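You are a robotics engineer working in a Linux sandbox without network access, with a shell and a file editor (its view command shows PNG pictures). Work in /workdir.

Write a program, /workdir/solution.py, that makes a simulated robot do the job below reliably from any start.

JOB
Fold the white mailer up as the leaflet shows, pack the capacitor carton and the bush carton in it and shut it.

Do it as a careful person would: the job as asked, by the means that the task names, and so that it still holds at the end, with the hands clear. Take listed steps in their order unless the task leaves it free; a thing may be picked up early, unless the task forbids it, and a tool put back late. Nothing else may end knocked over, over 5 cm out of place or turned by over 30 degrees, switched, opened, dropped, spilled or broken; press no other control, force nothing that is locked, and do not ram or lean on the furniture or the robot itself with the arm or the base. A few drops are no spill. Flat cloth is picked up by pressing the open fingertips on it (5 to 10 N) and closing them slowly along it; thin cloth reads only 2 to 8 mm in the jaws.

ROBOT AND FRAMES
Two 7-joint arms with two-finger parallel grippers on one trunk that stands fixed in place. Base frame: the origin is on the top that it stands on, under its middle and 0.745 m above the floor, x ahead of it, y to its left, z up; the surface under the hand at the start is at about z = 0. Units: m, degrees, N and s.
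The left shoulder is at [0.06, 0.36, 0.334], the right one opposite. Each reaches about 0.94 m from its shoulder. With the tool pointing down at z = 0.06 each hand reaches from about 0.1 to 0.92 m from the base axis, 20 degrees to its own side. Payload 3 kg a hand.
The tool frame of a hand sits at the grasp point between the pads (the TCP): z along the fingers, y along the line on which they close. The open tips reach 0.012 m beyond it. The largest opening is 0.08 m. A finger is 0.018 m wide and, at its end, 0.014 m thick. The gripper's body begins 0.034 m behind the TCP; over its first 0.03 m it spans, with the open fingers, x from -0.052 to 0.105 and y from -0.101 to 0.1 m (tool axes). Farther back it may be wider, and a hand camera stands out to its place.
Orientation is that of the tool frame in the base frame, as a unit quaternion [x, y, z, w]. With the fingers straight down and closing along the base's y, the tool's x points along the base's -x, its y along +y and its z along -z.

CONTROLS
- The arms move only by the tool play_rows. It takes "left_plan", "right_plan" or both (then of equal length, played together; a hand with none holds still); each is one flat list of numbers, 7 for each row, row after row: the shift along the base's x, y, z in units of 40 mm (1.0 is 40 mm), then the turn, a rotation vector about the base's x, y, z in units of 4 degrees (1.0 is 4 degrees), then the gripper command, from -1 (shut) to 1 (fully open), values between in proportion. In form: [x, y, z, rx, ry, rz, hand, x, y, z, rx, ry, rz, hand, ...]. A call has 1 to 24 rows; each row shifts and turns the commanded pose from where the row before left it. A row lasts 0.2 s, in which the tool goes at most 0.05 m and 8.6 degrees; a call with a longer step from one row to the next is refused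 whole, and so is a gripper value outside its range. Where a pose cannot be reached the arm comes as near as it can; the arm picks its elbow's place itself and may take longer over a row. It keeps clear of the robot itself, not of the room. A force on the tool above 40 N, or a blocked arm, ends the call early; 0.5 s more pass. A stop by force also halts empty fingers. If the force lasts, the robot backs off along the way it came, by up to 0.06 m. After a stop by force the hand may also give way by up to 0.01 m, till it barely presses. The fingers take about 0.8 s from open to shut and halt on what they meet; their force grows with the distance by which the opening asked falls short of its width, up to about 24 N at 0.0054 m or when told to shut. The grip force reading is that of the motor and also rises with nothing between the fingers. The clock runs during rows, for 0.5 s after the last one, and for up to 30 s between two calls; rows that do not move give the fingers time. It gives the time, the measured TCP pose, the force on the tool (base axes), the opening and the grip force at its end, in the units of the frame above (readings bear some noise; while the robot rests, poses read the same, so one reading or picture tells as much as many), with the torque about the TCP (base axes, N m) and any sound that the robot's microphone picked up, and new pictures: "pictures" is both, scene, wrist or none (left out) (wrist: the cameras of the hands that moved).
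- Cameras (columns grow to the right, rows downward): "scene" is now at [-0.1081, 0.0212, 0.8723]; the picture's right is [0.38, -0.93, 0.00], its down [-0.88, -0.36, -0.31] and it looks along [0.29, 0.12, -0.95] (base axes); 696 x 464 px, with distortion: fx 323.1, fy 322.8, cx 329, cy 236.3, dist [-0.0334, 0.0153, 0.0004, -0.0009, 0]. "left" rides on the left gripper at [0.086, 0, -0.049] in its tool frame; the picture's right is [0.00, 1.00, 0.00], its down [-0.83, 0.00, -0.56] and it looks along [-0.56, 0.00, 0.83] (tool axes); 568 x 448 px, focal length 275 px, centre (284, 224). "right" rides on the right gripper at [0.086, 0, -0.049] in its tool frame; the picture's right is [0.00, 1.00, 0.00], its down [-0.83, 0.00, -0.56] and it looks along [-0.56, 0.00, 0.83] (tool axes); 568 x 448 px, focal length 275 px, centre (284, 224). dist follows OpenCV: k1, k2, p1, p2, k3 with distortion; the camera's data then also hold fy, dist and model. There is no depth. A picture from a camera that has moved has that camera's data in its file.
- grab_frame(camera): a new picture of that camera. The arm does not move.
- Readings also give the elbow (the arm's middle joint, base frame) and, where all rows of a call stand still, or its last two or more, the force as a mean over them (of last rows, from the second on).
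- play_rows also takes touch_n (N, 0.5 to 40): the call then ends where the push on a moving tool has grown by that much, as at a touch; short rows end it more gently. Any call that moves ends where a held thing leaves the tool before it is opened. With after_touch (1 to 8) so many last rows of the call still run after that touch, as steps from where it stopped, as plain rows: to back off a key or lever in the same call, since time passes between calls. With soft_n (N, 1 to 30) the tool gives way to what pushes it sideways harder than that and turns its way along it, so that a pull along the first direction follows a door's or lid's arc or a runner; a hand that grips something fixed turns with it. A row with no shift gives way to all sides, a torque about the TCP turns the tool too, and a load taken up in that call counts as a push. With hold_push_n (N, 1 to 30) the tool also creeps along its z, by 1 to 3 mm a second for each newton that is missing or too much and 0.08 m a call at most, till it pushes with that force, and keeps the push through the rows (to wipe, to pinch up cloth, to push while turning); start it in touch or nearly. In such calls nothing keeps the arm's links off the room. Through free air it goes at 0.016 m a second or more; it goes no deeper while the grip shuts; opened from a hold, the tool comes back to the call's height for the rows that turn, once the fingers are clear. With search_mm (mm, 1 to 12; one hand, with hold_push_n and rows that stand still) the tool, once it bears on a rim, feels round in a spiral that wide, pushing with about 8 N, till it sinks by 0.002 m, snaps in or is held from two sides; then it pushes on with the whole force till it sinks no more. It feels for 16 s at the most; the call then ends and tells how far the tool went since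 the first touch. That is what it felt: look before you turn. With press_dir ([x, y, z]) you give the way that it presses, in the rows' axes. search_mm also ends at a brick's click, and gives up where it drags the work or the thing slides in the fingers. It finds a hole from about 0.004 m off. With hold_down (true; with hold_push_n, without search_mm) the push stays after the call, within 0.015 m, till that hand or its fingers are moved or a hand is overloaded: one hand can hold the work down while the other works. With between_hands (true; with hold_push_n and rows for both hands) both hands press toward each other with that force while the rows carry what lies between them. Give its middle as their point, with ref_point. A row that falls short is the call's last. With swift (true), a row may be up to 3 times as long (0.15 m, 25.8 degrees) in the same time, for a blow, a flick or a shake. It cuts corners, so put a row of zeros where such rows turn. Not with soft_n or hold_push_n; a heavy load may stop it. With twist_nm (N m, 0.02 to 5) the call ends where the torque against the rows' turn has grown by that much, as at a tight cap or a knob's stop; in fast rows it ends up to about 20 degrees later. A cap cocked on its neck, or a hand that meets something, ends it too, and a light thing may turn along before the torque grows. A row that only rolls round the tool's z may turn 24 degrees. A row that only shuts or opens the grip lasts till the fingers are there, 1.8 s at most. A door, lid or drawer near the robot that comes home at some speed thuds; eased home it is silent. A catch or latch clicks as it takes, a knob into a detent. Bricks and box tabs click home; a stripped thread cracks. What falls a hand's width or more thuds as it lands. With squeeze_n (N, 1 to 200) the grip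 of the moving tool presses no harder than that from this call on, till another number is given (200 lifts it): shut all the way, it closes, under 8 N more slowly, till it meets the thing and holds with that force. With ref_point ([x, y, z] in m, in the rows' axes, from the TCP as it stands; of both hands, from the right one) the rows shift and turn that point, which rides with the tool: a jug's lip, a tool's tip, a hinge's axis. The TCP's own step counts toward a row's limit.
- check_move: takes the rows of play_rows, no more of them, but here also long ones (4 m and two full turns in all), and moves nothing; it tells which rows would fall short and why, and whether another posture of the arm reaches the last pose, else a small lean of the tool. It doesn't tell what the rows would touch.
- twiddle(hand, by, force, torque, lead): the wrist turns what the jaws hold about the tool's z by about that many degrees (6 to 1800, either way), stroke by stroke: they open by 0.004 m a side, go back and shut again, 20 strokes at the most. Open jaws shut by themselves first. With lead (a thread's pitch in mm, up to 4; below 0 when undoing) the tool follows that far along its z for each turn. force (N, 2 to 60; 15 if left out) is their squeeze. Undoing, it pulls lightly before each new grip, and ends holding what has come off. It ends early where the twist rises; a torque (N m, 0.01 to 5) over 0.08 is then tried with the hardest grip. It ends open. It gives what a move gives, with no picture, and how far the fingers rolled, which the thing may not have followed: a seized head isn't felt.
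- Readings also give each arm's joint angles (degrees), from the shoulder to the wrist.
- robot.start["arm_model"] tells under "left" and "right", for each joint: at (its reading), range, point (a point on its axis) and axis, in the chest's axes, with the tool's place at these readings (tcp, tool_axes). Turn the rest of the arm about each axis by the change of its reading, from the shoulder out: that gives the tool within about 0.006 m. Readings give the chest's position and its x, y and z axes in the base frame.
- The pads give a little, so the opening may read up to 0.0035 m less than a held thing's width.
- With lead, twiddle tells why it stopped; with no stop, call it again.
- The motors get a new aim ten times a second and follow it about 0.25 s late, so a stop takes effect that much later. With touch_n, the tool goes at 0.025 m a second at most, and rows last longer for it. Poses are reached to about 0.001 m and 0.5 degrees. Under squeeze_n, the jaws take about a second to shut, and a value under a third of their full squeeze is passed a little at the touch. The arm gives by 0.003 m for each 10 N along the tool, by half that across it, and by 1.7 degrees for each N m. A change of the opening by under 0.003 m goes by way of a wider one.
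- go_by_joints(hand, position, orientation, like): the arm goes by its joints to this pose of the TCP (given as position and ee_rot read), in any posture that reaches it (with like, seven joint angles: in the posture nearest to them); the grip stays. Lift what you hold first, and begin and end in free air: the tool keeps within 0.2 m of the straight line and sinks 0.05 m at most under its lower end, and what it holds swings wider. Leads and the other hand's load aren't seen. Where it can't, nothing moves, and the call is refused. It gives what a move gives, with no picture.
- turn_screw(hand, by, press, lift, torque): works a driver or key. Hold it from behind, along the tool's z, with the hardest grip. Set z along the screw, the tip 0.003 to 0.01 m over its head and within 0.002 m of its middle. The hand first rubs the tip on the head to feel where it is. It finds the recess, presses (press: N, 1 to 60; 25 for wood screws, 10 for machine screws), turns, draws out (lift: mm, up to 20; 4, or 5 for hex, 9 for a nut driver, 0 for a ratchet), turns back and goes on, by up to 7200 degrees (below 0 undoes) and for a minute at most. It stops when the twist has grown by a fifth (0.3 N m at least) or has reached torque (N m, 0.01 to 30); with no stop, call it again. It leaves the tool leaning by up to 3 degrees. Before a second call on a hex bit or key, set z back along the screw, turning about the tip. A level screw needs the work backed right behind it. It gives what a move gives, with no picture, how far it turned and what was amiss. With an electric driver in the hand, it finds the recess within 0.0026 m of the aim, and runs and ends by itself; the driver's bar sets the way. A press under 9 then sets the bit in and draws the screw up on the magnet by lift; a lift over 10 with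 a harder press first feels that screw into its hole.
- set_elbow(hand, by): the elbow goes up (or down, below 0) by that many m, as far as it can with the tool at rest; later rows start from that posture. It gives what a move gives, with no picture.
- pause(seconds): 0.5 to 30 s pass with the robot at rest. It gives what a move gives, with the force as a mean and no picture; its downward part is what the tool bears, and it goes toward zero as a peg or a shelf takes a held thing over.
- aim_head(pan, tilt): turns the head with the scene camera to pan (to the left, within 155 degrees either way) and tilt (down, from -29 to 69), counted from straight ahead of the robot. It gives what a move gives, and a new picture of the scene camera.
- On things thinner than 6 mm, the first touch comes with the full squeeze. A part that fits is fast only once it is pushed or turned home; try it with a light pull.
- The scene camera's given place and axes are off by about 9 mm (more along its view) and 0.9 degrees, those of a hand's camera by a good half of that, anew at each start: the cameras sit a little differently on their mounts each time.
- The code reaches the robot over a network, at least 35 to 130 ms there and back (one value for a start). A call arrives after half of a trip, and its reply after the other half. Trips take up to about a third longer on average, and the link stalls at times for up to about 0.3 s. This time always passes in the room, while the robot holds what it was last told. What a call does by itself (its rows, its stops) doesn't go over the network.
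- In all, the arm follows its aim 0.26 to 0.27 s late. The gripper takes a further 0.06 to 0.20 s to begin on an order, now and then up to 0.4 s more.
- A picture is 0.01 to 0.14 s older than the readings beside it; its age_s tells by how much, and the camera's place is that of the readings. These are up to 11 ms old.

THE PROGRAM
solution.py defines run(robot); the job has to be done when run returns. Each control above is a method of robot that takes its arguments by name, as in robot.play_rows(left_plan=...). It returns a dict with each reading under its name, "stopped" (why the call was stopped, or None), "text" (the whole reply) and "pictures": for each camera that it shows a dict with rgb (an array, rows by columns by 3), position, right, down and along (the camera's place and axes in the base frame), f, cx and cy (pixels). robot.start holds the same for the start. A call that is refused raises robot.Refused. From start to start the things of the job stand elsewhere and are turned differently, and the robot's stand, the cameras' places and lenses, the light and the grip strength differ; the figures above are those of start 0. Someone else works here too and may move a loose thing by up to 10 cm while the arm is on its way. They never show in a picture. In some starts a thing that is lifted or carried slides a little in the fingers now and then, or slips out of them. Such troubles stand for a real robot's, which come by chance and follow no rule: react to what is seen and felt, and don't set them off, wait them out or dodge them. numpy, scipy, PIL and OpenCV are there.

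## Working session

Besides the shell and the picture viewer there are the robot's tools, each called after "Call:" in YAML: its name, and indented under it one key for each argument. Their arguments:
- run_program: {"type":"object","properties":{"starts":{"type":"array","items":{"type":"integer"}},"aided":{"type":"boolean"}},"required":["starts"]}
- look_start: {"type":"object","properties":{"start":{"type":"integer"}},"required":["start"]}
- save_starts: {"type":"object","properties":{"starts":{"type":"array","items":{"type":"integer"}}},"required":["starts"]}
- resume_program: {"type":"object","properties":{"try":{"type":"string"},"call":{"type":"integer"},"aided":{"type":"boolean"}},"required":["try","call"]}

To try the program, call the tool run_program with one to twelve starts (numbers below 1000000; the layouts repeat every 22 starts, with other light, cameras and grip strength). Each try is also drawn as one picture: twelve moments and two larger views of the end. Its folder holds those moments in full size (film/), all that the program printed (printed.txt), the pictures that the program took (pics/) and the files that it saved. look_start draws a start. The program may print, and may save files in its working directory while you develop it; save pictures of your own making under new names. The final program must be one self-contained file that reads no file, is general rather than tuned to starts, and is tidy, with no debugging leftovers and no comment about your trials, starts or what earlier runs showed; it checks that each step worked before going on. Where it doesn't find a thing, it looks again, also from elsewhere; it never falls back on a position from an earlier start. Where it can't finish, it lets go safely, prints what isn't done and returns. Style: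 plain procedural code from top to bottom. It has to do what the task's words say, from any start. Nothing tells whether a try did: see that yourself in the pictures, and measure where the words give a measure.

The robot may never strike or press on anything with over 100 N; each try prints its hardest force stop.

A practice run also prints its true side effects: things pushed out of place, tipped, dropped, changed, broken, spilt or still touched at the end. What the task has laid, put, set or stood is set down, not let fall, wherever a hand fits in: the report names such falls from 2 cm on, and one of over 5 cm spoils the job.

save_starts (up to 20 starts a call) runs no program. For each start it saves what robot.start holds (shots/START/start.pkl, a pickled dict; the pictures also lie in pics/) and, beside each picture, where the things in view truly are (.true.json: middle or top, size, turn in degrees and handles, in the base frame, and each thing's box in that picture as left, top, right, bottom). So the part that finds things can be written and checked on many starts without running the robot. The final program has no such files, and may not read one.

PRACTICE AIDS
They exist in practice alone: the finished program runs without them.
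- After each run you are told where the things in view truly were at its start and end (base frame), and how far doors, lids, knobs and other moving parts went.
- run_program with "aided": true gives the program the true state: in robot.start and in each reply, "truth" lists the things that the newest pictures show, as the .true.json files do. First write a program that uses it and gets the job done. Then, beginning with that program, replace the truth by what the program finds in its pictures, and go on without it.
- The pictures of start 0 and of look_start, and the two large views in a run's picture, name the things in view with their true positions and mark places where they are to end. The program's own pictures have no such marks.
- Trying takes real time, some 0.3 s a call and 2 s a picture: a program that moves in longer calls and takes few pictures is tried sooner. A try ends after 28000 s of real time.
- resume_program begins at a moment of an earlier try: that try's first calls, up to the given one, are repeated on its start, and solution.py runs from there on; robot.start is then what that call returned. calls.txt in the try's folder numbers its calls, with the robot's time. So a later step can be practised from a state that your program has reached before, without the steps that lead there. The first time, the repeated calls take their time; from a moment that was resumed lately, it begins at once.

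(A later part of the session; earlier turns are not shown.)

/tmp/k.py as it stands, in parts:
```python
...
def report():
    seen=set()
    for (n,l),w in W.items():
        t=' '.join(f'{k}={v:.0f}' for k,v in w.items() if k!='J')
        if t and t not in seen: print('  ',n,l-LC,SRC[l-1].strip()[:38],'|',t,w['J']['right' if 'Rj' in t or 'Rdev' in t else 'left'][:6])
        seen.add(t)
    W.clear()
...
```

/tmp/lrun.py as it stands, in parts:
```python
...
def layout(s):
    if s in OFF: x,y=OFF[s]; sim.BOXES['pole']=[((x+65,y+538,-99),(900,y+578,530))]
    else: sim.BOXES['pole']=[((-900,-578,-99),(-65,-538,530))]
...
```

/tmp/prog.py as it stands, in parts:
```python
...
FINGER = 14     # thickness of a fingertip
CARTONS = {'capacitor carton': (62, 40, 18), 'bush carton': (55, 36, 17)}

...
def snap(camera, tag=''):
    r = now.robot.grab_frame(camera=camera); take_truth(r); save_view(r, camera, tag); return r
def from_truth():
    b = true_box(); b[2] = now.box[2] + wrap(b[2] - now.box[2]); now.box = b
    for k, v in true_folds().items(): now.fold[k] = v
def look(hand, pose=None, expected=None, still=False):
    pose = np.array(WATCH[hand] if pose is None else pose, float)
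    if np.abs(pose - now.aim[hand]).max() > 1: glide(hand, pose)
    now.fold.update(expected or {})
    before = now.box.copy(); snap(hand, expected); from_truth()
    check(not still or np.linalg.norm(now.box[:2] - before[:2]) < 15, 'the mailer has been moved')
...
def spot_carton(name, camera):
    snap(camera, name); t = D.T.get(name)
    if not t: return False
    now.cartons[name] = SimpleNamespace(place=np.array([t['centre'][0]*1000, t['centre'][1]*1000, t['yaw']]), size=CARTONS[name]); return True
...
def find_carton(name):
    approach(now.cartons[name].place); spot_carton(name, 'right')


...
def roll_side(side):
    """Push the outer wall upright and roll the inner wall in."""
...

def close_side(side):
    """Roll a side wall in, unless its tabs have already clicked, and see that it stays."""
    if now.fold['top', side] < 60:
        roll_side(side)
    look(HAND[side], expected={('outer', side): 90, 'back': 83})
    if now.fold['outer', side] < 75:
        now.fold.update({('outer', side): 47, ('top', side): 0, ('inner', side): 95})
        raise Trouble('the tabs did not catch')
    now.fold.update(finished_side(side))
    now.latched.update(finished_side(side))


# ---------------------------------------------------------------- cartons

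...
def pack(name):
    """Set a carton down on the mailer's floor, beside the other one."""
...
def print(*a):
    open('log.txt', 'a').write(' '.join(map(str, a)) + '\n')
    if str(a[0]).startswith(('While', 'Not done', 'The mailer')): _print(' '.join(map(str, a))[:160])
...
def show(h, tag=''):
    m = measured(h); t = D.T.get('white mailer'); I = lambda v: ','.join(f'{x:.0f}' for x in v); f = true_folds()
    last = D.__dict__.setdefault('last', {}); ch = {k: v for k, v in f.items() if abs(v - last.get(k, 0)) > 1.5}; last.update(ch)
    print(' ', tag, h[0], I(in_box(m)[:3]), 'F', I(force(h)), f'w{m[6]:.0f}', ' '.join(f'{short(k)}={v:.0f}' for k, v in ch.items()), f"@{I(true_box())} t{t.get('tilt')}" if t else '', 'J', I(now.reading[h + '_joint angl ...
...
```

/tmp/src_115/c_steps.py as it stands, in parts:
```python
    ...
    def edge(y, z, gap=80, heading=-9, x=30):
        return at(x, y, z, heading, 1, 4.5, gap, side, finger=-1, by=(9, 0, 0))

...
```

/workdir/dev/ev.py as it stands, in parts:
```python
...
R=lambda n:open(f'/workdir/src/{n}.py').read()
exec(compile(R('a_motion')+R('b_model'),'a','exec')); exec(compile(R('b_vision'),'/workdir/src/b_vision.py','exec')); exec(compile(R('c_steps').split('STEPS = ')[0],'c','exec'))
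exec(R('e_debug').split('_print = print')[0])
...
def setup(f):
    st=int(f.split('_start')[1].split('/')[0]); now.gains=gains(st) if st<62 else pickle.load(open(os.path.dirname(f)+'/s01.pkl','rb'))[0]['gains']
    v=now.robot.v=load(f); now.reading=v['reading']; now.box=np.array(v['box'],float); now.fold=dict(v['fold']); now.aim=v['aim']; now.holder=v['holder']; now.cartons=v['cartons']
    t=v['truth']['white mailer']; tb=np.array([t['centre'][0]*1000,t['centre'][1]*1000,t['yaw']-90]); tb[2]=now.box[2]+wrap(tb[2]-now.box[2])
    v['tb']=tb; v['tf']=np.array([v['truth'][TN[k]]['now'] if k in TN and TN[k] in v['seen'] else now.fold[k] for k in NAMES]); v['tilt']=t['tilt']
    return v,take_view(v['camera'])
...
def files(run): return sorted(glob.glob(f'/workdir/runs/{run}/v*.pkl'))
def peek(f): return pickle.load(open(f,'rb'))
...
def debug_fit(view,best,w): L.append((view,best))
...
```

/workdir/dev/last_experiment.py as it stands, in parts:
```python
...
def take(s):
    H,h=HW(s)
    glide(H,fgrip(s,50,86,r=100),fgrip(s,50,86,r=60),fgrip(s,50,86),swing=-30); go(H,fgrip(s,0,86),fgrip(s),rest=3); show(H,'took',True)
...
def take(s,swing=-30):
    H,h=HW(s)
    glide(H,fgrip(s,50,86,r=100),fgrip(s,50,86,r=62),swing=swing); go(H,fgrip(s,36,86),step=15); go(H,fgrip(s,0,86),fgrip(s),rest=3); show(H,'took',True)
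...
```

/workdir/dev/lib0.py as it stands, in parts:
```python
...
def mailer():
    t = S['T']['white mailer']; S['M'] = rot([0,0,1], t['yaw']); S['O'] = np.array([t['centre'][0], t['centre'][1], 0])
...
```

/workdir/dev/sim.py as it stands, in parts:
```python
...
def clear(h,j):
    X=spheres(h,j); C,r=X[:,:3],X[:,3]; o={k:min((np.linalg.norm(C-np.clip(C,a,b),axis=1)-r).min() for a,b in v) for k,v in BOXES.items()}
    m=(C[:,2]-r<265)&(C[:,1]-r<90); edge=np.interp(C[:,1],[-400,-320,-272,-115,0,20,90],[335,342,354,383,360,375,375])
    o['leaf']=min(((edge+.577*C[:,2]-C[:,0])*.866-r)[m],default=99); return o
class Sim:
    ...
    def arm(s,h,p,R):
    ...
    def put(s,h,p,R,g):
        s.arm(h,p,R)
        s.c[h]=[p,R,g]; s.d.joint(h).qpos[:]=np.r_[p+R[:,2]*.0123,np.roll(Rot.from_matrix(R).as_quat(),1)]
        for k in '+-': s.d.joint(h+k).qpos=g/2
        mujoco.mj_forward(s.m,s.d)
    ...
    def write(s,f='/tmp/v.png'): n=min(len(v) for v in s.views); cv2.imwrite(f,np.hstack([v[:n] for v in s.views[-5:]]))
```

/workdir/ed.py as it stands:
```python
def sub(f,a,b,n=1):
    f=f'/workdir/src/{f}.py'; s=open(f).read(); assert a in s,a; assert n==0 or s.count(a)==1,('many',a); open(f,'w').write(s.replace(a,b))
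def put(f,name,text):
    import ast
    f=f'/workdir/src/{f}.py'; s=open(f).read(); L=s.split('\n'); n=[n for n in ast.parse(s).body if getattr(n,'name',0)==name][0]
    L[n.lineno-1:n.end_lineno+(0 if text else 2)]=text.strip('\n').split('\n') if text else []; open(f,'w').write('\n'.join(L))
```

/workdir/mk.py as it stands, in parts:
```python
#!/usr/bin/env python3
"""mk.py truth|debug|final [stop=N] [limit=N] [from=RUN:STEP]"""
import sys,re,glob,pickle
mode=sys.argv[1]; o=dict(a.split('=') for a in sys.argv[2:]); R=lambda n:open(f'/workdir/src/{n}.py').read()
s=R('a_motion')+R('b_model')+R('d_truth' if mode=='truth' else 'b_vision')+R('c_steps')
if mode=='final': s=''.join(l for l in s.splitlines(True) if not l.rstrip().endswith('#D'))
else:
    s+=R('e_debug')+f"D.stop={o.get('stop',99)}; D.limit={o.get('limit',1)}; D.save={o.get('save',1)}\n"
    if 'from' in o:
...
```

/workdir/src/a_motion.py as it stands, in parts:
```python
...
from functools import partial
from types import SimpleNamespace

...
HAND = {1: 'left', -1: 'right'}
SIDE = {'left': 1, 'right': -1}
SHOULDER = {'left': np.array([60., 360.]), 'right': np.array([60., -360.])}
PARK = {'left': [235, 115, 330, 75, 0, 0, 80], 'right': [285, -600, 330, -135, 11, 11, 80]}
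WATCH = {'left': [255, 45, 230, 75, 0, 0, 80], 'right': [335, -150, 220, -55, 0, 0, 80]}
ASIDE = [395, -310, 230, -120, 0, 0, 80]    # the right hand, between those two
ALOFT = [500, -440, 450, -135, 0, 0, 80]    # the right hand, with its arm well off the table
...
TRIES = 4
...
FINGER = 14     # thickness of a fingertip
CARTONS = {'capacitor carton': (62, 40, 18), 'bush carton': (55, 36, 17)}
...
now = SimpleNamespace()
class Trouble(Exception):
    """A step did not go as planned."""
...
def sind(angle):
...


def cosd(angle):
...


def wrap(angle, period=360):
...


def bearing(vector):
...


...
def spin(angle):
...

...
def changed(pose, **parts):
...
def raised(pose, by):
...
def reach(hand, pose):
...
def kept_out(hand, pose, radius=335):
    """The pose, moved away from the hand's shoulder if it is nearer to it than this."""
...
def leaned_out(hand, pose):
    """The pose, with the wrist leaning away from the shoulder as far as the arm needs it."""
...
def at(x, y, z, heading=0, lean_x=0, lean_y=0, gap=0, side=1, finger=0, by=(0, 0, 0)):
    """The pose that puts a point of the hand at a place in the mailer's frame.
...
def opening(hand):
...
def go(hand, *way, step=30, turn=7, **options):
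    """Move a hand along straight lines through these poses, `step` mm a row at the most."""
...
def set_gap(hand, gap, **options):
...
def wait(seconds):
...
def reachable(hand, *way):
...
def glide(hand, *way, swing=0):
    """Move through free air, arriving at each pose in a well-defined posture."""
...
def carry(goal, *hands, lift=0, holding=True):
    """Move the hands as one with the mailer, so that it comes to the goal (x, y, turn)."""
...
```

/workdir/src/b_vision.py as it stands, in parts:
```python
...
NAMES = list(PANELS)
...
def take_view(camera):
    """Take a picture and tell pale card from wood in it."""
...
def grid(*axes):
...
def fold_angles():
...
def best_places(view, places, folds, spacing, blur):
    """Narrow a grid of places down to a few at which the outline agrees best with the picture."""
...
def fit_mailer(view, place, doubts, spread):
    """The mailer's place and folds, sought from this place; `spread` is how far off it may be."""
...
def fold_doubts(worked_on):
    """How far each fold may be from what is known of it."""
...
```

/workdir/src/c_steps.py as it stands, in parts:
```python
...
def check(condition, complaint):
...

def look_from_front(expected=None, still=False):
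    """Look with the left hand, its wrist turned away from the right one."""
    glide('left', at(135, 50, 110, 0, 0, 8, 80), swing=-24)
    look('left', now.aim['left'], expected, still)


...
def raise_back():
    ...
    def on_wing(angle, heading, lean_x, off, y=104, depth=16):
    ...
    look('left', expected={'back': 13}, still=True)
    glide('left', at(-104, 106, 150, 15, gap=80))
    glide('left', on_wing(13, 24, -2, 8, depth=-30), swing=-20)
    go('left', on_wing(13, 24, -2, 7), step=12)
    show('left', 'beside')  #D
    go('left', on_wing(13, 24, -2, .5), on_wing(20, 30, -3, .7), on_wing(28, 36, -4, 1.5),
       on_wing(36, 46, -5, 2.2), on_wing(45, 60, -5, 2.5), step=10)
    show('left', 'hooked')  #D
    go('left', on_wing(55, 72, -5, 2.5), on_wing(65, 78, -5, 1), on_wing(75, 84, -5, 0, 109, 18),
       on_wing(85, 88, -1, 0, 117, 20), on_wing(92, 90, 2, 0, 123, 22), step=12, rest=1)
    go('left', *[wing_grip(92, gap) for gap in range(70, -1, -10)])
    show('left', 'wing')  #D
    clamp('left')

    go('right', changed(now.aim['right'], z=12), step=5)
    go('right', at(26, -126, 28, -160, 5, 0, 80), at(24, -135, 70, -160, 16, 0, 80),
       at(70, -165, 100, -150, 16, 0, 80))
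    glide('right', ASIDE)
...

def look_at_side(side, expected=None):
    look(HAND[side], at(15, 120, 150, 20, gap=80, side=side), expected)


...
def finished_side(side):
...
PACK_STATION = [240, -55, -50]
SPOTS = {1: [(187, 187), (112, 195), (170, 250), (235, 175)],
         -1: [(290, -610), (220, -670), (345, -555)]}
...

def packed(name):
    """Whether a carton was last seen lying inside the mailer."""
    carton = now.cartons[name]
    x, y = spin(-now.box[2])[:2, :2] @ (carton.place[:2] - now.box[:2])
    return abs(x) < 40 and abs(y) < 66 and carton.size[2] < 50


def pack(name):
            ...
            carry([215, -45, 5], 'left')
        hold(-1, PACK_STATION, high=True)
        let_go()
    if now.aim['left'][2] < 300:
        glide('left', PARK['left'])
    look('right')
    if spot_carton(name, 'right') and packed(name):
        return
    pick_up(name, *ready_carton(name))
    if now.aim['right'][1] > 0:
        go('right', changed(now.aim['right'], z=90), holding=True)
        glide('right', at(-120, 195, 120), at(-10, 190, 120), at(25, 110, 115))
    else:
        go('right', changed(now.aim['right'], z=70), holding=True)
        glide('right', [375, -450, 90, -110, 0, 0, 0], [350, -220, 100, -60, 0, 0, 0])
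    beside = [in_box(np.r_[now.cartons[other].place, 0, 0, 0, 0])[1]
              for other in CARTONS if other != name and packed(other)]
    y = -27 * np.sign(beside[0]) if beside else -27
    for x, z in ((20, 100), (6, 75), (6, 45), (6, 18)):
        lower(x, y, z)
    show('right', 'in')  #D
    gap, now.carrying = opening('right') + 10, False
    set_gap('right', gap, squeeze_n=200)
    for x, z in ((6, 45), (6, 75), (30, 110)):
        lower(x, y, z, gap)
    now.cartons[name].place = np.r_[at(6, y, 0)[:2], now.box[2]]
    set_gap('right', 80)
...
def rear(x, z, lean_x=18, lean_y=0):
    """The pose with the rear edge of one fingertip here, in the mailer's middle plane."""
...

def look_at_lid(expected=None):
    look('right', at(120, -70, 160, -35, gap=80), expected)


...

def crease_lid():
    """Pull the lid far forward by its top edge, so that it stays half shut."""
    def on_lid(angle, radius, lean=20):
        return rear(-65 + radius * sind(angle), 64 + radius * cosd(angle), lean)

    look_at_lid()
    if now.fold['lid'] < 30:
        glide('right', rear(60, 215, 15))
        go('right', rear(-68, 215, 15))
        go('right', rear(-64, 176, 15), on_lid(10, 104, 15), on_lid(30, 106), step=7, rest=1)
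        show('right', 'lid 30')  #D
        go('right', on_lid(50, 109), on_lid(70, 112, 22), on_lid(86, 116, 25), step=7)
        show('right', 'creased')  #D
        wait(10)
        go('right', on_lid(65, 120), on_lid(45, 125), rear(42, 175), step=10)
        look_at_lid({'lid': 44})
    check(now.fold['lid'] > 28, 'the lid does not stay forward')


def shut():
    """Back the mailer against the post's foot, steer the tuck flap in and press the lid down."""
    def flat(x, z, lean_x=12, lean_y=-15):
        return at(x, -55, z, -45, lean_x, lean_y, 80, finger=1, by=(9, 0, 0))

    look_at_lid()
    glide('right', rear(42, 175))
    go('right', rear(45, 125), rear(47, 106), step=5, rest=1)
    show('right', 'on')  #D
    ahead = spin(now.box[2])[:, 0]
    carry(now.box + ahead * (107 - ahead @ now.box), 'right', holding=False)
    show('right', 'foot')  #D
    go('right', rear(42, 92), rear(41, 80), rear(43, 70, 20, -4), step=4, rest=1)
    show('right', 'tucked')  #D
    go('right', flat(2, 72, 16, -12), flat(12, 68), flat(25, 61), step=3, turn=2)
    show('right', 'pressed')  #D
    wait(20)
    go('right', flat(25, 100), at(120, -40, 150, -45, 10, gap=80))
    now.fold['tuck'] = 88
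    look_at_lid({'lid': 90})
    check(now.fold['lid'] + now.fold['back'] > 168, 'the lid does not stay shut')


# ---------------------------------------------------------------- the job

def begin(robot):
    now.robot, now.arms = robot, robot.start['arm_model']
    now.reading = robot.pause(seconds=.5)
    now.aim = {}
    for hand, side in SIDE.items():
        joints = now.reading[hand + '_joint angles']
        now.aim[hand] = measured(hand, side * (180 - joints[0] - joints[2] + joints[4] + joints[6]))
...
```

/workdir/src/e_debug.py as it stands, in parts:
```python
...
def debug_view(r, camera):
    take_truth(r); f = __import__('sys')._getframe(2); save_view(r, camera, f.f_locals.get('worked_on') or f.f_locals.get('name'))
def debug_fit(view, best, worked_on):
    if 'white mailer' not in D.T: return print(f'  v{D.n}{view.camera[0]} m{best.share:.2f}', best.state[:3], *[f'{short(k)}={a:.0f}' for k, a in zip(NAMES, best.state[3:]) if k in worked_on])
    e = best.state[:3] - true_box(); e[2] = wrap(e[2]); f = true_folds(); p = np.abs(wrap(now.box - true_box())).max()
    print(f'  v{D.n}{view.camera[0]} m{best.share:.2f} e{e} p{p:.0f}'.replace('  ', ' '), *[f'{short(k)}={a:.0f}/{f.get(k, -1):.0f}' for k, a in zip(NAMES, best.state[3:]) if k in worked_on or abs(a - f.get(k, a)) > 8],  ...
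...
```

```bash
cd /workdir && cat > /tmp/p.py <<'EOF'
from ed import *
sub('c_steps','''on_wing(55, 72, -5, 2.5), on_wing(65, 78, -5, 1), on_wing(75, 84, -5, 0, 109, 18),
       on_wing(85, 88, -1, 0, 117, 20)''','''on_wing(55, 72, -5, 3), on_wing(65, 78, -5, 3), on_wing(75, 84, -5, 2, 109, 18),
       on_wing(85, 88, -1, 1, 117, 20)''')
put('c_steps','look_at_lid','''
def look_at_lid(expected=None, otherwise=None):
    look('right', at(120, -70, 160, -35, gap=80), expected, otherwise=otherwise)
''')
put('c_steps','crease_lid','''
def crease_lid():
    """Pull the lid forward by its top edge, so that it stays leaning over the mailer."""
    def on_lid(angle, radius, lean=20):
        return rear(-65 + radius * sind(angle), 64 + radius * cosd(angle), lean)

    look_at_lid()
    if now.fold['lid'] < 22:
        glide('right', rear(60, 215, 15))
        go('right', rear(-68, 215, 15))
        go('right', rear(-64, 176, 15), on_lid(10, 104, 15), on_lid(30, 106), step=7, rest=1)
        show('right', 'lid 30')  #D
        go('right', on_lid(50, 109), on_lid(72, 112, 22), step=7)
        show('right', 'creased')  #D
        go('right', on_lid(50, 118), on_lid(35, 130), rear(30, 185), step=10)
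        look_at_lid({'lid': 34})
    check(now.fold['lid'] > 20, 'the lid does not stay forward')
''')
put('c_steps','shut','''
def shut():
    """Back the mailer against the post's foot, steer the tuck flap in and press the lid down."""
    def on_tuck(lid, tuck, along=30):
        slope = lid + tuck
        return rear(-52.5 + 101 * sind(lid) + along * sind(slope) - 1.5 * cosd(slope),
                    60.5 + 101 * cosd(lid) + along * cosd(slope) + 1.5 * sind(slope))

    def flat(x, z, lean_x=12, lean_y=-15):
        return at(x, -55, z, -45, lean_x, lean_y, 80, finger=1, by=(9, 0, 0))

    look_at_lid()
    touch = on_tuck(now.fold['lid'] - 1, now.fold['tuck'], 27)
    glide('right', changed(touch, z=185))
    go('right', raised(touch, 10), step=12)
    go('right', touch, on_tuck(50, 76, 28), step=5, rest=1)
    show('right', 'on')  #D
    ahead = spin(now.box[2])[:, 0]
    carry(now.box + ahead * (103 - ahead @ now.box), 'right', holding=False)
    show('right', 'foot')  #D
    go('right', on_tuck(51, 94), on_tuck(53, 112), step=4, rest=1)
    show('right', 'bent')  #D
    go('right', on_tuck(60, 114), rear(43, 70, 20, -4), step=4, rest=1)
    show('right', 'tucked')  #D
    go('right', flat(5, 72, 16, -12), flat(15, 68), flat(28, 61), step=3, turn=2)
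    show('right', 'pressed')  #D
    wait(20)
    go('right', flat(28, 100), at(120, -40, 150, -45, 10, gap=80))
    look_at_lid({'lid': 90, 'tuck': 88}, otherwise={'lid': 52, 'tuck': 55})
    check(now.fold['lid'] + now.fold['back'] > 168, 'the lid does not stay shut')
''')
# cartons
s=open('src/c_steps.py').read()
a=s.index('SPOTS = {1:'); b=s.index('def packed(name)')
s=s[:a]+'''SPOTS = np.array([(285, -610), (200, -680), (300, -720)])       # where cartons are laid ready
LANE = np.array([(305, -470), (305, -360), (300, -250), (270, -140), (255, 0), (215, 90)])


def between(way, start, end):
    """Those places of a way across the table that lie between two poses, in their order."""
    low, high = sorted([start[1], end[1]])
    places = [place for place in way if low + 20 < place[1] < high - 20]
    return places if start[1] < end[1] else places[::-1]


def direction(place):
    """The bearing of a place from the right shoulder."""
    return bearing(place[:2] - SHOULDER['right'])


def carton_pose(place, grip, above=0, shut=False):
    """The pose of a grip on a carton lying at this place, standing back from it by so much."""
    way = spin(grip.heading)[:2, 0]
    return np.r_[place[:2] + (grip.shift + above * sind(grip.lean)) * way, 8 + above,
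                 grip.heading, grip.lean * way, 0 if shut else grip.gap]


def drawn_away(pose):
    """A pose that is farther out of the corner between the robot's post and its left arm."""
    return np.r_[pose[:2] + 2 * pose[4:6] + [max(0, 120 - pose[0] - 2 * pose[4]), 0], pose[2:]]


def approach(place):
    """Take the right hand to where it looks at this place and can work its way down from."""
    if place[1] > 0:
        goal = [max(place[0] + 25, 200), place[1] - 35, 150, -50, 0, 0, 80]
        if now.aim['left'][0] < 400:
            glide('left', [430, 260, 330, 90, 0, 0, 80])
    else:
        goal = kept_out('right', np.r_[place[:2], 150, direction(place) - 90, 0, 0, 80], 325)
    glide('right', *between([ASIDE, [350, 65, 230, -50, 0, 0, 80]], now.aim['right'], goal), goal)


def finger_room(name, grip):
    """How far the open fingers of a grip on this carton keep from the other carton."""
    middle = carton_pose(now.cartons[name].place, grip)[:2]
    corners = grid([-9, 0, 9], np.outer([1, -1], [grip.gap / 2, grip.gap / 2 + FINGER]).ravel())
    corners = middle + corners @ spin(-grip.heading)[:2, :2]
    return min((np.abs((corners - other.place[:2]) @ spin(other.place[2])[:2, :2])
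                - np.array(other.size[:2]) / 2).max(1).min()
               for key, other in now.cartons.items() if key != name)


def carton_grips(name):
    """Ways to take a carton, with the plainest first."""
    carton, grips = now.cartons[name], []
    for quarter, skew, lean, share in product(range(4), (0, -9, 9), (0, 12, -15, 22, 30, -30),
                                              (0, -.3, .3)):
        turn = wrap(carton.place[2] + 90 * quarter - now.aim['right'][3])
        grip = SimpleNamespace(heading=now.aim['right'][3] + turn + skew, lean=lean,
                               width=carton.size[1 - quarter % 2],
                               shift=share * carton.size[quarter % 2])
        grip.gap = min(80, grip.width + 24)
        crowding = max(0, 4 - finger_room(name, grip))
        grip.gap = max(grip.width + 10, grip.gap - 2 * crowding)
        grip.cost = (8 * (quarter % 2) + abs(turn) / 30 + abs(lean) + 3 * abs(skew) + 50 * abs(share)
                     + crowding + 100 * (finger_room(name, grip) < 1))
        if share * lean >= 0:
            grips.append(grip)
    return sorted(grips, key=lambda grip: grip.cost)


def choose_grip(name):
    """Look at a carton from close by and find a grip on it that the right arm can reach."""
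    find_carton(name)
    for grip in carton_grips(name):
        pose = partial(carton_pose, now.cartons[name].place, grip)
        if reachable('right', pose(60), pose(-4), pose(26), drawn_away(pose(26))):
            return grip
    raise Trouble(f'the {name} is out of reach')


def pick_up(name, grip):
    place, height = now.cartons[name].place, now.cartons[name].size[2]
    pose = partial(carton_pose, place, grip)
    go('right', pose(60))
    if grip.lean == 0 and not now.retrying:
        check(spot_carton(name, 'right') and np.hypot(*(now.cartons[name].place - place)[:2]) < 12,
              f'the {name} is not seen where it was')
    go('right', pose(height + 2))
    go('right', pose(0), step=5, touch_n=8)
    set_gap('right', 0, squeeze_n=14)
    show('right', f'gripped {grip.heading:.0f} {grip.lean} s{grip.shift:.0f} g{grip.gap:.0f}')  #D
    check(abs(opening('right') - grip.width) < 5, f'the {name} is not in the jaws')
    now.carrying = True
    go('right', pose(26, shut=True), drawn_away(pose(26, shut=True)), step=15, holding=True,
       roughly=True)


def ferry(goal):
    """Carry the held carton to a pose, low over the table and well inside its edge."""
    start = now.aim['right']
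    height = 34 + .4 * np.hypot(*start[4:6])
    ends = sorted((pose[1], pose[3] - direction(pose)) for pose in (start, goal))
    for place in between(LANE, start, goal):
        heading = direction(place) + np.interp(place[1], *zip(*ends))
        glide('right', leaned_out('right', np.r_[place, height, heading, 0, 0, 0]))
    glide('right', goal)
    check(opening('right') > 10, 'the carton has slipped out of the fingers')


def set_aside(name, grip):
    """Set the held carton down on a free spot where it is out of the way and easy to take."""
    other, = [carton.place[:2] for key, carton in now.cartons.items() if key != name]
    spot = max(SPOTS, key=lambda spot: min(95, np.linalg.norm(spot - other)))
    grip.heading = direction(spot) - 90 + grip.lean
    pose = carton_pose(spot, grip, shut=True)
    ferry(raised(pose, 28))
    go('right', raised(pose, 6), step=15, holding=True)
    go('right', raised(pose, 1), step=2)
    now.carrying = False
    grip.gap = min(80, grip.width + 20)
    set_gap('right', grip.gap)
    go('right', carton_pose(spot, grip, 70), roughly=True)
    now.cartons[name].place[:2] = spot


def ready_carton(name):
    """Have a carton lie clear of the mailer where an upright hand can take it by its width."""
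    for _ in range(TRIES):
        grip = choose_grip(name)
        carton = now.cartons[name]
        in_the_way = not now.latched and carton.place[1] > -450
        if grip.lean == grip.shift == 0 and grip.width == carton.size[1] and not in_the_way:
            return grip
        pick_up(name, grip)
        set_aside(name, grip)
    raise Trouble(f'the {name} cannot be laid ready')


def clear_table():
    """Move the cartons that lie in the way, or that the standing lid would put out of reach."""
    names = [name for name in CARTONS if now.cartons[name].place[1] > -450]
    for name in sorted(names, key=lambda name: -now.cartons[name].place[0]):
        ready_carton(name)
    glide('right', ALOFT)
    glide('left', PARK['left'])


'''+s[b:]
open('src/c_steps.py','w').write(s)
sub('c_steps','''    pick_up(name, *ready_carton(name))
    if now.aim['right'][1] > 0:
        go('right', changed(now.aim['right'], z=90), holding=True)
        glide('right', at(-120, 195, 120), at(-10, 190, 120), at(25, 110, 115))
    else:
        go('right', changed(now.aim['right'], z=70), holding=True)
        glide('right', [375, -450, 90, -110, 0, 0, 0], [350, -220, 100, -60, 0, 0, 0])
''','''    pick_up(name, ready_carton(name))
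    ferry(at(112, 0, 80))
''')
sub('c_steps',"((20, 100), (6, 75), (6, 45), (6, 18))","((20, 85), (6, 75), (6, 45), (6, 18))")
sub('a_motion',"from types import","from itertools import product\nfrom types import")
EOF
PYTHONPATH=. python3 /tmp/p.py; grep -n "def grid" -A2 src/*.py; cat /tmp/e9.py; cat dev/ev.py | head -40; grep -n "BOXES" dev/sim.py | head
```

```text
src/b_vision.py:194:def grid(*axes):
src/b_vision.py-195-    return np.stack(np.meshgrid(*axes), -1).reshape(-1, len(axes))
src/b_vision.py-196-
exec(open('/workdir/dev/ev.py').read())
def one(f):
    p=peek(f)
    if isinstance(p['tag'],str) or p['step'][:4] in ('meas','find','clea'): return
    v,w=setup(f); now.mounts=v['mounts']; ex=v['tag'] or {}; now.retrying=p.get('retrying',0)
    now.latched=p.get('latched') or {(k,sd) for sd in (1,-1) for k in ('outer','top','inner','front ear','back ear') if now.fold['top',sd]>75 and ('outer',sd) not in ex}
    if os.environ.get('X'): g={**globals(),**locals()}; exec(os.environ['X'],g); ex=g['ex']
    t0=time.time(); locate(v['camera'],ex); s=L[-1][1].state; t=time.time()-t0; e=s[:3]-v['tb']; fe=s[3:20]-v['tf']; m=match(w,s)[::-1]
    txt=f"{f[14:-4].replace('_start','.').replace('/v0','.')} {v['camera'][0]} {v['step'][:4]}{v['step'][-9:]} e{e} m{m[0]:.2f} "+' '.join(f'{short(k)}={a:.0f}/{b:.0f}' for k,a,b in zip(NAMES,s[3:20],v['tf']) if abs(a-b)>5)
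    bad=np.abs(e[:2]).max()>2.5 or abs(e[2])>1.3 or np.abs(fe).max()>6 or m[0]<.6 or 'X' in os.environ
    return txt.replace('  ',' '),bad,e,t,m,draw(w,s,txt[:12]) if bad else None
from multiprocessing import Pool
fs=[f for r in sys.argv[1:] for f in (glob.glob('/workdir/runs/%s_start%s/v0%s.pkl'%tuple(r.split('.'))) if '.' in r else files(r))]
r=[x for x in Pool(2).map(one,fs) if x]
for x in r:
    if x[1]: print(x[0])
print(len(r),'sd',np.std([x[2] for x in r],0),'med',np.median(np.abs([x[2] for x in r]),0),'t',np.mean([x[3] for x in r]),'m',np.percentile([x[4][0]*100 for x in r],[0,5,25,50]))
o=[x[5] for x in r if x[1]]
if o: sheet(o[:12],'/tmp/sheet.png',4 if len(o)>3 else 3,400)
"""offline check of the vision on saved views"""
import sys,glob,time,os,pickle; sys.path.insert(0,'/workdir/dev')
os.environ['OMP_NUM_THREADS']=os.environ['OPENBLAS_NUM_THREADS']='1'
from vw import *
cv2.setNumThreads(1)
R=lambda n:open(f'/workdir/src/{n}.py').read()
exec(compile(R('a_motion')+R('b_model'),'a','exec')); exec(compile(R('b_vision'),'/workdir/src/b_vision.py','exec')); exec(compile(R('c_steps').split('STEPS = ')[0],'c','exec'))
exec(R('e_debug').split('_print = print')[0])
def debug_view(*a): pass
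class Rob:
    def grab_frame(s,camera): return {'pictures':{camera:s.v['pic']}}
now.robot=Rob(); now.mounts={c:np.zeros(6) for c in ('scene','left','right')}
import functools
@functools.cache
def gains(st):
    P=pickle.load(open(f'/workdir/shots/{st}/start.pkl','rb'))['pictures']; return {c:colour_gains(c,P[c]['rgb']) if os.environ.get('G','1')=='1' else np.float32(1) for c in P}
def setup(f):
    st=int(f.split('_start')[1].split('/')[0]); now.gains=gains(st) if st<62 else pickle.load(open(os.path.dirname(f)+'/s01.pkl','rb'))[0]['gains']
    v=now.robot.v=load(f); now.reading=v['reading']; now.box=np.array(v['box'],float); now.fold=dict(v['fold']); now.aim=v['aim']; now.holder=v['holder']; now.cartons=v['cartons']
    t=v['truth']['white mailer']; tb=np.array([t['centre'][0]*1000,t['centre'][1]*1000,t['yaw']-90]); tb[2]=now.box[2]+wrap(tb[2]-now.box[2])
    v['tb']=tb; v['tf']=np.array([v['truth'][TN[k]]['now'] if k in TN and TN[k] in v['seen'] else now.fold[k] for k in NAMES]); v['tilt']=t['tilt']
    return v,take_view(v['camera'])
def draw(view,state,txt='',s=2,crop=True):
    im=cv2.resize(now.robot.v['pic']['rgb'],None,fx=s,fy=s,interpolation=2)
    _,fo,sh=visible_edges(view,state[:3],state[None,3:20]); px=project(view,to_camera(view,state[None,:3]),fo); val,l=agreement(view,px,.5)
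    for p,a,b in zip(px[sh][:,0],val[sh],l[sh]):
        if b: cv2.circle(im,tuple(np.rint(((p+.5)*s-.5)*8).astype(int).tolist()),11,(0,0,255) if a>.5 else (255,0,0),-1,16,3)
    if crop:
        c=np.median(px[sh&(l>0)][:,0],0) if (sh&(l>0)).any() else [284,224]; x,y=[int(np.clip(c[i]-w/2,0,W-w)*s) for i,(w,W) in enumerate(((380,im.shape[1]/s),(300,im.shape[0]/s)))]; im=im[y:y+300*s,x:x+380*s].copy()
    return cv2.putText(im,txt,(5,24),0,.8,(255,0,255),2)
def files(run): return sorted(glob.glob(f'/workdir/runs/{run}/v*.pkl'))
def peek(f): return pickle.load(open(f,'rb'))
now.calibrated={'left','right'}; now.retrying=0; now.latched=set(); L=[]
def debug_fit(view,best,w): L.append((view,best))
def debug_carton(*a): L.append(a)
39:BOXES={'pole':[((365,138,-99),(900,178,530)),((415,88,-99),(900,128,530)),((415,188,-99),(900,228,530)),((-900,-578,-99),(-65,-538,530))],'shelf':[((440,400,-99),(900,900,900))],'post':[((-22,-22,0),(22,22,900))],'shirt':[((230,190,0),(400,400,60))]}
46:    X=spheres(h,j); C,r=X[:,:3],X[:,3]; o={k:min((np.linalg.norm(C-np.clip(C,a,b),axis=1)-r).min() for a,b in v) for k,v in BOXES.items()}
```

```bash
cd /workdir && cat > /tmp/p.py <<'EOF'
from ed import *
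put('b_vision','locate','''
def best_fit(view, outcome):
    """The best fit of the mailer to a picture, if the last step left it with about these folds."""
    now.fold.update(outcome)
    doubts, folds = fold_doubts(outcome), fold_angles()
    near, far = np.arange(-18, 19, 6), np.arange(-132, 133, 12)
    best = fit_mailer(view, now.box, doubts, 2 if now.holder else 6)
    places = best_places(view, now.box + grid(near, near, near / 2), folds, 6, 3)
    if best.share < .6:
        places += best_places(view, now.box + grid(far, far, far[4:-4] / 2), folds, 12, 6)
    for place in places:
        other = fit_mailer(view, place, doubts, 30)
        if other.evidence > best.evidence + 25:
            best = other
    debug_fit(view, best, outcome)  #D
    return best


def locate(camera, outcomes):
    """Bring the mailer's place and folds up to date from a new picture, if that shows it."""
    view = take_view(camera)
    best = max((best_fit(view, outcome) for outcome in outcomes[::-1] or [{}]),
               key=lambda fit: fit.evidence)
    if best.share > .42:
        now.box, now.fold = best.state[:3], dict(zip(NAMES, best.state[3:-6]))
    return best.share > .42
''')
put('b_vision','look','''
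def look(hand, pose, *outcomes, still=False):
    """Look at the mailer with a hand. Each outcome holds folds that the last step may have left."""
    if np.abs(pose - now.aim[hand]).max() > 1:
        glide(hand, pose)
    before = now.box
    check(any(locate(camera, outcomes) for camera in (hand, HAND[-SIDE[hand]], 'scene')),
          'the mailer is not to be seen')
    check(not still or np.linalg.norm((now.box - before)[:2]) < 15, 'the mailer has been moved')


def watch(hand, *outcomes, still=False):
    look(hand, WATCH[hand], *outcomes, still=still)
''')
put('d_truth','look','''
def watch(hand, *outcomes, still=False): look(hand, WATCH[hand], *outcomes, still=still)
def look(hand, pose, *outcomes, still=False):
    pose = np.array(pose, float); expected = outcomes[0] if outcomes else {}
    if np.abs(pose - now.aim[hand]).max() > 1: glide(hand, pose)
    now.fold.update(expected)
    before = now.box.copy(); snap(hand, expected); from_truth()
    check(not still or np.linalg.norm(now.box[:2] - before[:2]) < 15, 'the mailer has been moved')
def grid(*axes): return np.stack(np.meshgrid(*axes), -1).reshape(-1, len(axes))
''')
import re
for f in ('c_steps','b_vision'):
    s=open(f'src/{f}.py').read()
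    s=re.sub(r"\blook\(('left'|'right'|hand|HAND\[side\])(, expected=|\))",lambda m:'watch('+m[1]+(')' if m[2]==')' else ', '),s)
    open(f'src/{f}.py','w').write(s)
sub('c_steps','def look_from_front(expected=None, still=False):','def look_from_front(*outcomes, still=False):')
sub('c_steps',"look('left', now.aim['left'], expected, still)","look('left', now.aim['left'], *outcomes, still=still)")
sub('c_steps','def look_at_side(side, expected=None):','def look_at_side(side, *outcomes):')
sub('c_steps','gap=80, side=side), expected)','gap=80, side=side), *outcomes)')
sub('c_steps','def look_at_lid(expected=None, otherwise=None):','def look_at_lid(*outcomes):')
sub('c_steps','gap=80), expected, otherwise=otherwise)','gap=80), *outcomes)')
sub('c_steps',"otherwise={'lid'","{'lid'")
sub('e_debug',"m{best.share:.2f}","m{best.share:.2f}/{best.evidence:.0f}",0)
sub('e_debug',"f.f_locals.get('worked_on')","(f.f_locals.get('outcomes') or [None])[0]")
EOF
PYTHONPATH=. python3 /tmp/p.py; grep -n "look(\|watch(" src/c_steps.py | cut -c1-140
sed -i "s/locate(v\['camera'\],ex)/locate(v['camera'],[{k:now.fold[k] for k in ex}])/" /tmp/e9.py
cat > /tmp/e10.py <<'EOF'
exec(open('/workdir/dev/ev.py').read())
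def one(f):
    p=peek(f); t=p['tag']
    if not isinstance(t,dict): return
    if t.get('lid')==90: H=[{'lid':90,'tuck':88},{'lid':52,'tuck':55}]; keys=['lid','tuck']
    else:
        sd=[s for s in (1,-1) if t.get(('outer',s))==90]
        if not sd: return
        sd=sd[0]; keys=[('outer',sd),('top',sd),('inner',sd)]
        H=[{**finished_side(sd),'back':83},{**finished_side(sd),('outer',sd):47,('top',sd):10,('inner',sd):80,'back':78}]
    v,w=setup(f); now.mounts=v['mounts']; now.retrying=0
    now.latched=p.get('latched') or set()
    o=f[14:-4].replace('_start','.').replace('/v0','.')+' true '+'/'.join(f"{v['tf'][NAMES.index(k)]:.0f}" for k in keys)
    for h in H:
        b=best_fit(w,h); o+=f" | {b.evidence:.0f} m{b.share:.2f} e{np.abs(b.state[:3]-v['tb']).max():.0f} "+'/'.join(f"{b.state[3+NAMES.index(k)]:.0f}" for k in keys)
    return o
from multiprocessing import Pool
print('\n'.join(x for x in Pool(2).map(one,[f for r in sys.argv[1:] for f in files(r)]) if x))
EOF
python3 /tmp/e10.py '12[0-7]*'
```

```text
37:        watch(hand)
138:        look('left', over, still=True)
155:        look('left', np.r_[now.box[:2] + [80, 30], 130, 45, 0, 0, 80])
187:    watch('left')
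199:    look('left', now.aim['left'], *outcomes, still=still)
270:    watch('left', {'back': 6})
289:        watch('left')
294:    watch('left', {'back': 13}, still=True)
326:    watch('left', {'back': 75})
342:    watch(hand)
370:    watch(hand, dict.fromkeys(ears, 80))
375:    look(HAND[side], at(15, 120, 150, 20, gap=80, side=side), *outcomes)
499:    watch(HAND[side], {('outer', side): 90, 'back': 83})
677:    watch('right')
706:    watch(hand)
722:    watch(hand, {('wing', side): 99})
740:    watch('left')
754:    watch('left')
762:    watch('left', {'tuck': 58})
772:    look('right', at(120, -70, 160, -35, gap=80), *outcomes)
121.14.09 true 90/78/73 | 153 m0.49 e4 52/87/93 | 226 m0.60 e3 53/10/82
122.14.09 true 90/78/98 | 250 m0.64 e3 90/87/100 | 35 m0.37 e10 62/10/80
123.14.09 true 90/78/99 | 223 m0.60 e2 90/87/100 | 168 m0.54 e4 77/10/79
123.14.16 true 90/83/96 | 223 m0.71 e5 87/87/102 | 55 m0.42 e27 52/10/80
124.12.34 true 90/82/98 | 245 m0.63 e0 90/87/101 | 97 m0.45 e10 63/10/81
124.12.41 true 90/80/99 | 259 m0.77 e2 90/87/101 | 155 m0.62 e1 61/10/80
124.2.34 true 90/82/99 | 343 m0.76 e0 89/87/100 | 109 m0.46 e3 68/10/80
124.20.34 true 90/82/98 | 326 m0.75 e1 88/87/100 | 227 m0.61 e1 74/10/80
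124.20.41 true 90/80/99 | 264 m0.75 e1 88/87/102 | 105 m0.51 e1 53/10/80
124.20.65 true 92/87 | 606 m0.81 e1 85/79 | 371 m0.65 e3 81/77
127.2.34 true 90/87/93 | 363 m0.77 e1 88/87/101 | 76 m0.43 e20 55/10/80
127.25.40 true 90/87/98 | 277 m0.68 e1 89/87/100 | 117 m0.48 e32 60/10/80
127.25.47 true 90/85/94 | 149 m0.60 e3 88/87/104 | 84 m0.48 e18 40/10/82
127.27.39 true 90/87/99 | 284 m0.73 e2 90/87/100 | 85 m0.46 e27 51/10/79
127.27.46 true 90/88/91 | 249 m0.73 e1 89/87/101 | 145 m0.59 e2 59/10/80
127.27.71 true 90/89 | 512 m0.79 e1 89/84 | 301 m0.61 e5 75/81
127.38.37 true 90/87/93 | 315 m0.71 e1 89/87/100 | 50 m0.39 e27 50/10/81
127.38.44 true 90/88/92 | 208 m0.73 e1 89/87/102 | 75 m0.47 e20 37/10/82
127.38.70 true 53/46 | 406 m0.72 e1 89/84 | 560 m0.82 e1 51/48
127.43.42 true 90/87/93 | 252 m0.63 e1 90/87/100 | 49 m0.40 e35 57/10/80
127.43.49 true 90/89/90 | 209 m0.68 e1 90/87/102 | 79 m0.46 e1 50/10/80
127.43.76 true 89/90 | 419 m0.73 e1 89/84 | 174 m0.48 e2 52/57
127.6.42 true 90/87/98 | 219 m0.61 e1 90/87/101 | 69 m0.43 e43 51/10/79
127.6.49 true 90/88/91 | 47 m0.40 e2 86/87/103 | -21 m0.26 e3 52/10/81
127.6.50 true 90/88/91 | 82 m0.55 e0 90/87/93 | 82 m0.55 e0 47/10/80
127.6.79 true 91/88 | 221 m0.53 e1 80/84 | -14 m0.31 e1 53/54
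127.7.34 true 90/87/93 | 270 m0.67 e1 89/87/101 | 39 m0.38 e0 66/10/80
127.7.41 true 90/89/90 | 162 m0.60 e1 88/87/101 | 66 m0.45 e10 44/10/81
```

```bash
cd /workdir && cat > /tmp/p.py <<'EOF'
from ed import *
sub('b_vision','''    best = max((best_fit(view, outcome) for outcome in outcomes[::-1] or [{}]),
               key=lambda fit: fit.evidence)
''','''    fits = [best_fit(view, outcome) for outcome in outcomes or [{}]]
    best = max(fits, key=lambda fit: fit.evidence + 25 * (fit is fits[0]))
''')
put('c_steps','close_side','''
def close_side(side):
    """Roll a side wall in, unless its tabs have already clicked, and see that it stays."""
    if now.fold['top', side] < 60:
        roll_side(side)
    sprung = {('outer', side): 47, ('top', side): 0, ('inner', side): 90}
    watch(HAND[side], {**finished_side(side), 'back': 83}, sprung)
    if now.fold['outer', side] < 75 or now.fold['top', side] < 60:
        now.fold.update(sprung)
        raise Trouble('the tabs did not catch')
    now.fold.update(finished_side(side))
    now.latched.update(finished_side(side))
''')
sub('c_steps',"now.fold['lid'] + now.fold['back'] > 168","now.fold['lid'] > 74")
EOF
PYTHONPATH=. python3 /tmp/p.py; ./mk.py truth out=/tmp/prog.py
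cat > /tmp/k3.py <<'EOF'
import sys; sys.argv=sys.argv[:1]
exec(open('/tmp/k.py').read())
for p,lean,q in (([150,200,30.],0,0),([20,150,80.],30,0),([20,150,10.],30,1),([200,130,-30.],0,1),([150,-480,30.],30,0),([380,-500,10.],0,0)):
    setup(); layout(0); now.cartons['capacitor carton'].place=np.array(p); name='capacitor carton'; now.cartons['bush carton'].place=np.array([285,-610,0.] if q else [100,250,0.])
    approach(np.array(p)); G=[g for g in carton_grips(name) if g.lean==lean and (g.width>50)==q and (lean==0 or cosd(g.heading-(0 if p[1]>0 else direction(np.array(p))))>0)][0]
    print(p,{k:round(v) for k,v in vars(G).items()}); pick_up(name,G); W.clear(); set_aside(name,G); report(); print('   ',np.round(r.j['right']))
    if p[1]>0: approach(np.array([100,200.])); report()
setup((240,-55,-50)); now.latched={1}; pack('capacitor carton'); report()
EOF
python3 /tmp/k3.py; python3 /tmp/k.py 5 22
```

```text
[150, 200, 30.0] {'heading': 30, 'lean': 0, 'width': 40, 'shift': 0, 'gap': 50, 'cost': 10}
   ferry 613 glide('right', leaned_out('right', np. | Rleaf=-51 [15, -30, 0, 147, 0, 63]
   ferry 614 glide('right', goal) | Rleaf=-39 [15, -30, 0, 147, 0, 63]
   set_aside 626 go('right', raised(pose, 1), step=2) | Rleaf=-0 [15, -30, 0, 147, 0, 63]
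    [-48.  -1.   0. 167.   0.  14. -90.]
   approach 547 glide('right', *between([ASIDE, [350,  | Rleaf=-18 [15, -30, 0, 147, 0, 63]
[20, 150, 80.0] {'heading': 80, 'lean': 30, 'width': 40, 'shift': 0, 'gap': 64, 'cost': 34}
   ferry 613 glide('right', leaned_out('right', np. | Rleaf=-44 [15, -30, 0, 147, 0, 63]
   ferry 614 glide('right', goal) | Rleaf=-34 [15, -30, 0, 147, 0, 63]
   set_aside 625 go('right', raised(pose, 6), step=15,  | Rleaf=-6 Rtable=13 [15, -30, 0, 147, 0, 63]
   set_aside 626 go('right', raised(pose, 1), step=2) | Rleaf=-9 Rtable=8 [15, -30, 0, 147, 0, 63]
    [ -88.   10.   26.  149.   24.   46. -154.]
   approach 547 glide('right', *between([ASIDE, [350,  | Rleaf=-18 [15, -30, 0, 147, 0, 63]
[20, 150, 10.0] {'heading': -80, 'lean': 30, 'width': 62, 'shift': 0, 'gap': 80, 'cost': 39}
   ferry 613 glide('right', leaned_out('right', np. | Rpost=-3 Rleaf=-46 [15, -30, 0, 147, 0, 63]
   ferry 614 glide('right', goal) | Rleaf=-29 [15, -30, 0, 147, 0, 63]
   set_aside 625 go('right', raised(pose, 6), step=15,  | Rtable=13 [15, -30, 0, 147, 0, 63]
   set_aside 626 go('right', raised(pose, 1), step=2) | Rtable=8 [15, -30, 0, 147, 0, 63]
    [-103.   11.   23.  147.   24.   47. -153.]
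   approach 547 glide('right', *between([ASIDE, [350,  | Rleaf=-9 [15, -30, 0, 147, 0, 63]
[200, 130, -30.0] {'heading': -120, 'lean': 0, 'width': 62, 'shift': 0, 'gap': 80, 'cost': 10}
   ferry 613 glide('right', leaned_out('right', np. | Rleaf=-39 [15, -30, 0, 147, 0, 63]
   ferry 614 glide('right', goal) | Rleaf=-12 [15, -30, 0, 147, 0, 63]
    [-66.   1.   0. 165.   0.  14. -90.]
   approach 547 glide('right', *between([ASIDE, [350,  | Rleaf=-10 [15, -30, 0, 147, 0, 63]
[150, -480, 30.0] {'heading': 30, 'lean': 30, 'width': 40, 'shift': 0, 'gap': 64, 'cost': 36}
   ferry 613 glide('right', leaned_out('right', np. | Rj3=-101 Rleaf=-44 [-51, 3, 25, 168, -4, 24]
   ferry 614 glide('right', goal) | Rleaf=-40 [54, -47, 0, 158, 0, 69]
   set_aside 625 go('right', raised(pose, 6), step=15,  | Rleaf=-6 Rtable=13 [54, -47, 0, 158, 0, 69]
   set_aside 626 go('right', raised(pose, 1), step=2) | Rleaf=-9 Rtable=8 [54, -47, 0, 158, 0, 69]
    [ -88.   10.   26.  149.   24.   46. -154.]
[380, -500, 10.0] {'heading': -170, 'lean': 0, 'width': 40, 'shift': 0, 'gap': 64, 'cost': 2}
   ferry 614 glide('right', goal) | Rleaf=-36 [54, -47, 0, 158, 0, 69]
   set_aside 626 go('right', raised(pose, 1), step=2) | Rleaf=-0 [54, -47, 0, 158, 0, 69]
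    [-48.  -1.   0. 167.   0.  14. -90.]
   watch -23 def watch(hand, *outcomes, still=False | Rdev=-15 [37, -27, 0, 162, 0, 45]
   approach 547 glide('right', *between([ASIDE, [350,  | Rleaf=-10 [54, -47, 0, 158, 0, 69]
   pick_up 592 go('right', pose(60)) | Rleaf=-16 [54, -47, 0, 158, 0, 69]
   pick_up 596 go('right', pose(height + 2)) | Rleaf=-36 [54, -47, 0, 158, 0, 69]
   pick_up 597 go('right', pose(0), step=5, touch_n=8 | Rleaf=-46 [54, -47, 0, 158, 0, 69]
   pick_up 602 go('right', pose(26, shut=True), drawn | Rleaf=-40 [54, -47, 0, 158, 0, 69]
   ferry 614 glide('right', goal) | Rleaf=-11 [54, -47, 0, 158, 0, 69]
   ferry 613 glide('right', leaned_out('right', np. | Rleaf=-47 [54, -47, 0, 158, 0, 69]
5 raising the front wall
   look_from_front 198 glide('left', at(135, 50, 110, 0, 0, 8 | Lleaf=-4 [23, 14, 32, 142, -8, 19]
   lift_by_edge 204 go(hand, raised(on_edge(0, 4), 70), ra | Lleaf=-20 [37, 31, 16, 140, -17, 0]
   lift_by_edge 205 go(hand, raised(on_edge(0, 4), .2), st | Lleaf=-23 [38, 32, 15, 139, -18, -1]
   lift_by_edge 206 go(hand, raised(on_edge(0, -6), .2), s | Lleaf=-22 [40, 31, 15, 140, -17, -1]
   lift_by_edge 208 go(hand, *[raised(on_edge(angle, -6),  | Lleaf=-13 gap:bul/wri=15 [19, 26, 38, 144, -11, 9]
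   raise_front 231 glide('left', outside(60), swing=25) | gap:bul/wri=11 Lleaf=-6 [49, 20, 4, 137, 30, 32]
   raise_front 233 go('left', on_face(45, 9.5), on_face(6 | Lleaf=-18 [41, 25, 13, 133, 37, 46]
   raise_front 234 go('left', on_face(105, 2.5), on_face( | Ltable=8 [38, 28, 17, 133, 39, 48]
   raise_front 237 go('left', on_face(105, 2.5), on_face( | Ltable=14 [48, 18, 5, 137, 29, 33]
6 creasing the back wall
   crease_back 255 go('left', on_wall(0, 102), step=1.2,  | gap:blo/blo=14 [49, 28, 11, 143, -26, 3]
   crease_back 257 go('left', *[on_wall(angle, np.interp( | gap:blo/blo=12 Lpole=15 [3, 29, 56, 142, 0, 28]
   crease_back 269 settle('right', -60) | Rj4=1 [29, 15, -17, 168, -62, -5]
7 raising the back wall
   raise_back 293 press_down(at(28, -124, 0, -160, -3.8, | Rleaf=-5 [58, -24, 0, 158, 0, 46]
   raise_back 308 go('right', changed(now.aim['right'],  | Rleaf=-2 [-34, 19, 78, 162, -49, 3]
   raise_back 309 go('right', at(26, -126, 28, -160, 5,  | Rleaf=-25 [-34, 19, 78, 162, -49, 3]
   raise_back 317 go('left', wing_grip(135), step=12, ho | Lleaf=-3 [53, 28, -2, 121, 52, 65]
8 folding the left ears
   fold_ears 344 glide(hand, back(74, 117, 80, -7, -4,  | Lpole=14 [70, 15, -14, 159, -2, 5]
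9 raising the left wall
10 rolling the left wall in
11 folding the right ears
   hold 38 glide(hand, grip(50, 130) + np.r_[spin | Ldev=-18 [4, 14, 46, 155, -14, 14]
   hold 43 carry(station, hand) | Lpole=14 [28, 13, 16, 171, -23, -6]
12 raising the right wall
13 rolling the right wall in
14 packing the capacitor carton
   approach 547 glide('right', *between([ASIDE, [350,  | Rleaf=-10 [54, -47, 0, 158, 0, 69]
   pick_up 592 go('right', pose(60)) | Rleaf=-16 [54, -47, 0, 158, 0, 69]
   pick_up 596 go('right', pose(height + 2)) | Rleaf=-36 [54, -47, 0, 158, 0, 69]
   pick_up 597 go('right', pose(0), step=5, touch_n=8 | Rleaf=-46 [54, -47, 0, 158, 0, 69]
   pick_up 602 go('right', pose(26, shut=True), drawn | Rleaf=-40 [54, -47, 0, 158, 0, 69]
   ferry 614 glide('right', goal) | Rleaf=-11 [54, -47, 0, 158, 0, 69]
   ferry 613 glide('right', leaned_out('right', np. | Rleaf=-47 [54, -47, 0, 158, 0, 69]
15 packing the bush carton
   approach 547 glide('right', *between([ASIDE, [350,  | Rleaf=-6 [54, -47, 0, 158, 0, 69]
   ferry 613 glide('right', leaned_out('right', np. | Rleaf=-51 [54, -47, 0, 158, 0, 69]
   ferry 614 glide('right', goal) | Rleaf=-8 [54, -47, 0, 158, 0, 69]
16 folding the right wing
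17 folding the left wing
   hold 38 glide(hand, grip(50, 130) + np.r_[spin | gap:blo/bul=14 [58, -24, 0, 158, 0, 46]
   fold_wing 710 go(hand, outer(-52, 116, 118, 88, 16,  | gap:bod/blo=7 [114, 5, -53, 151, 48, 39]
18 folding the tuck flap
19 drawing the mailer near
20 creasing the lid
   crease_lid 800 go('right', rear(-64, 176, 15), on_lid | Rpost=1 [54, -47, 0, 158, 0, 69]
21 shutting the lid
```

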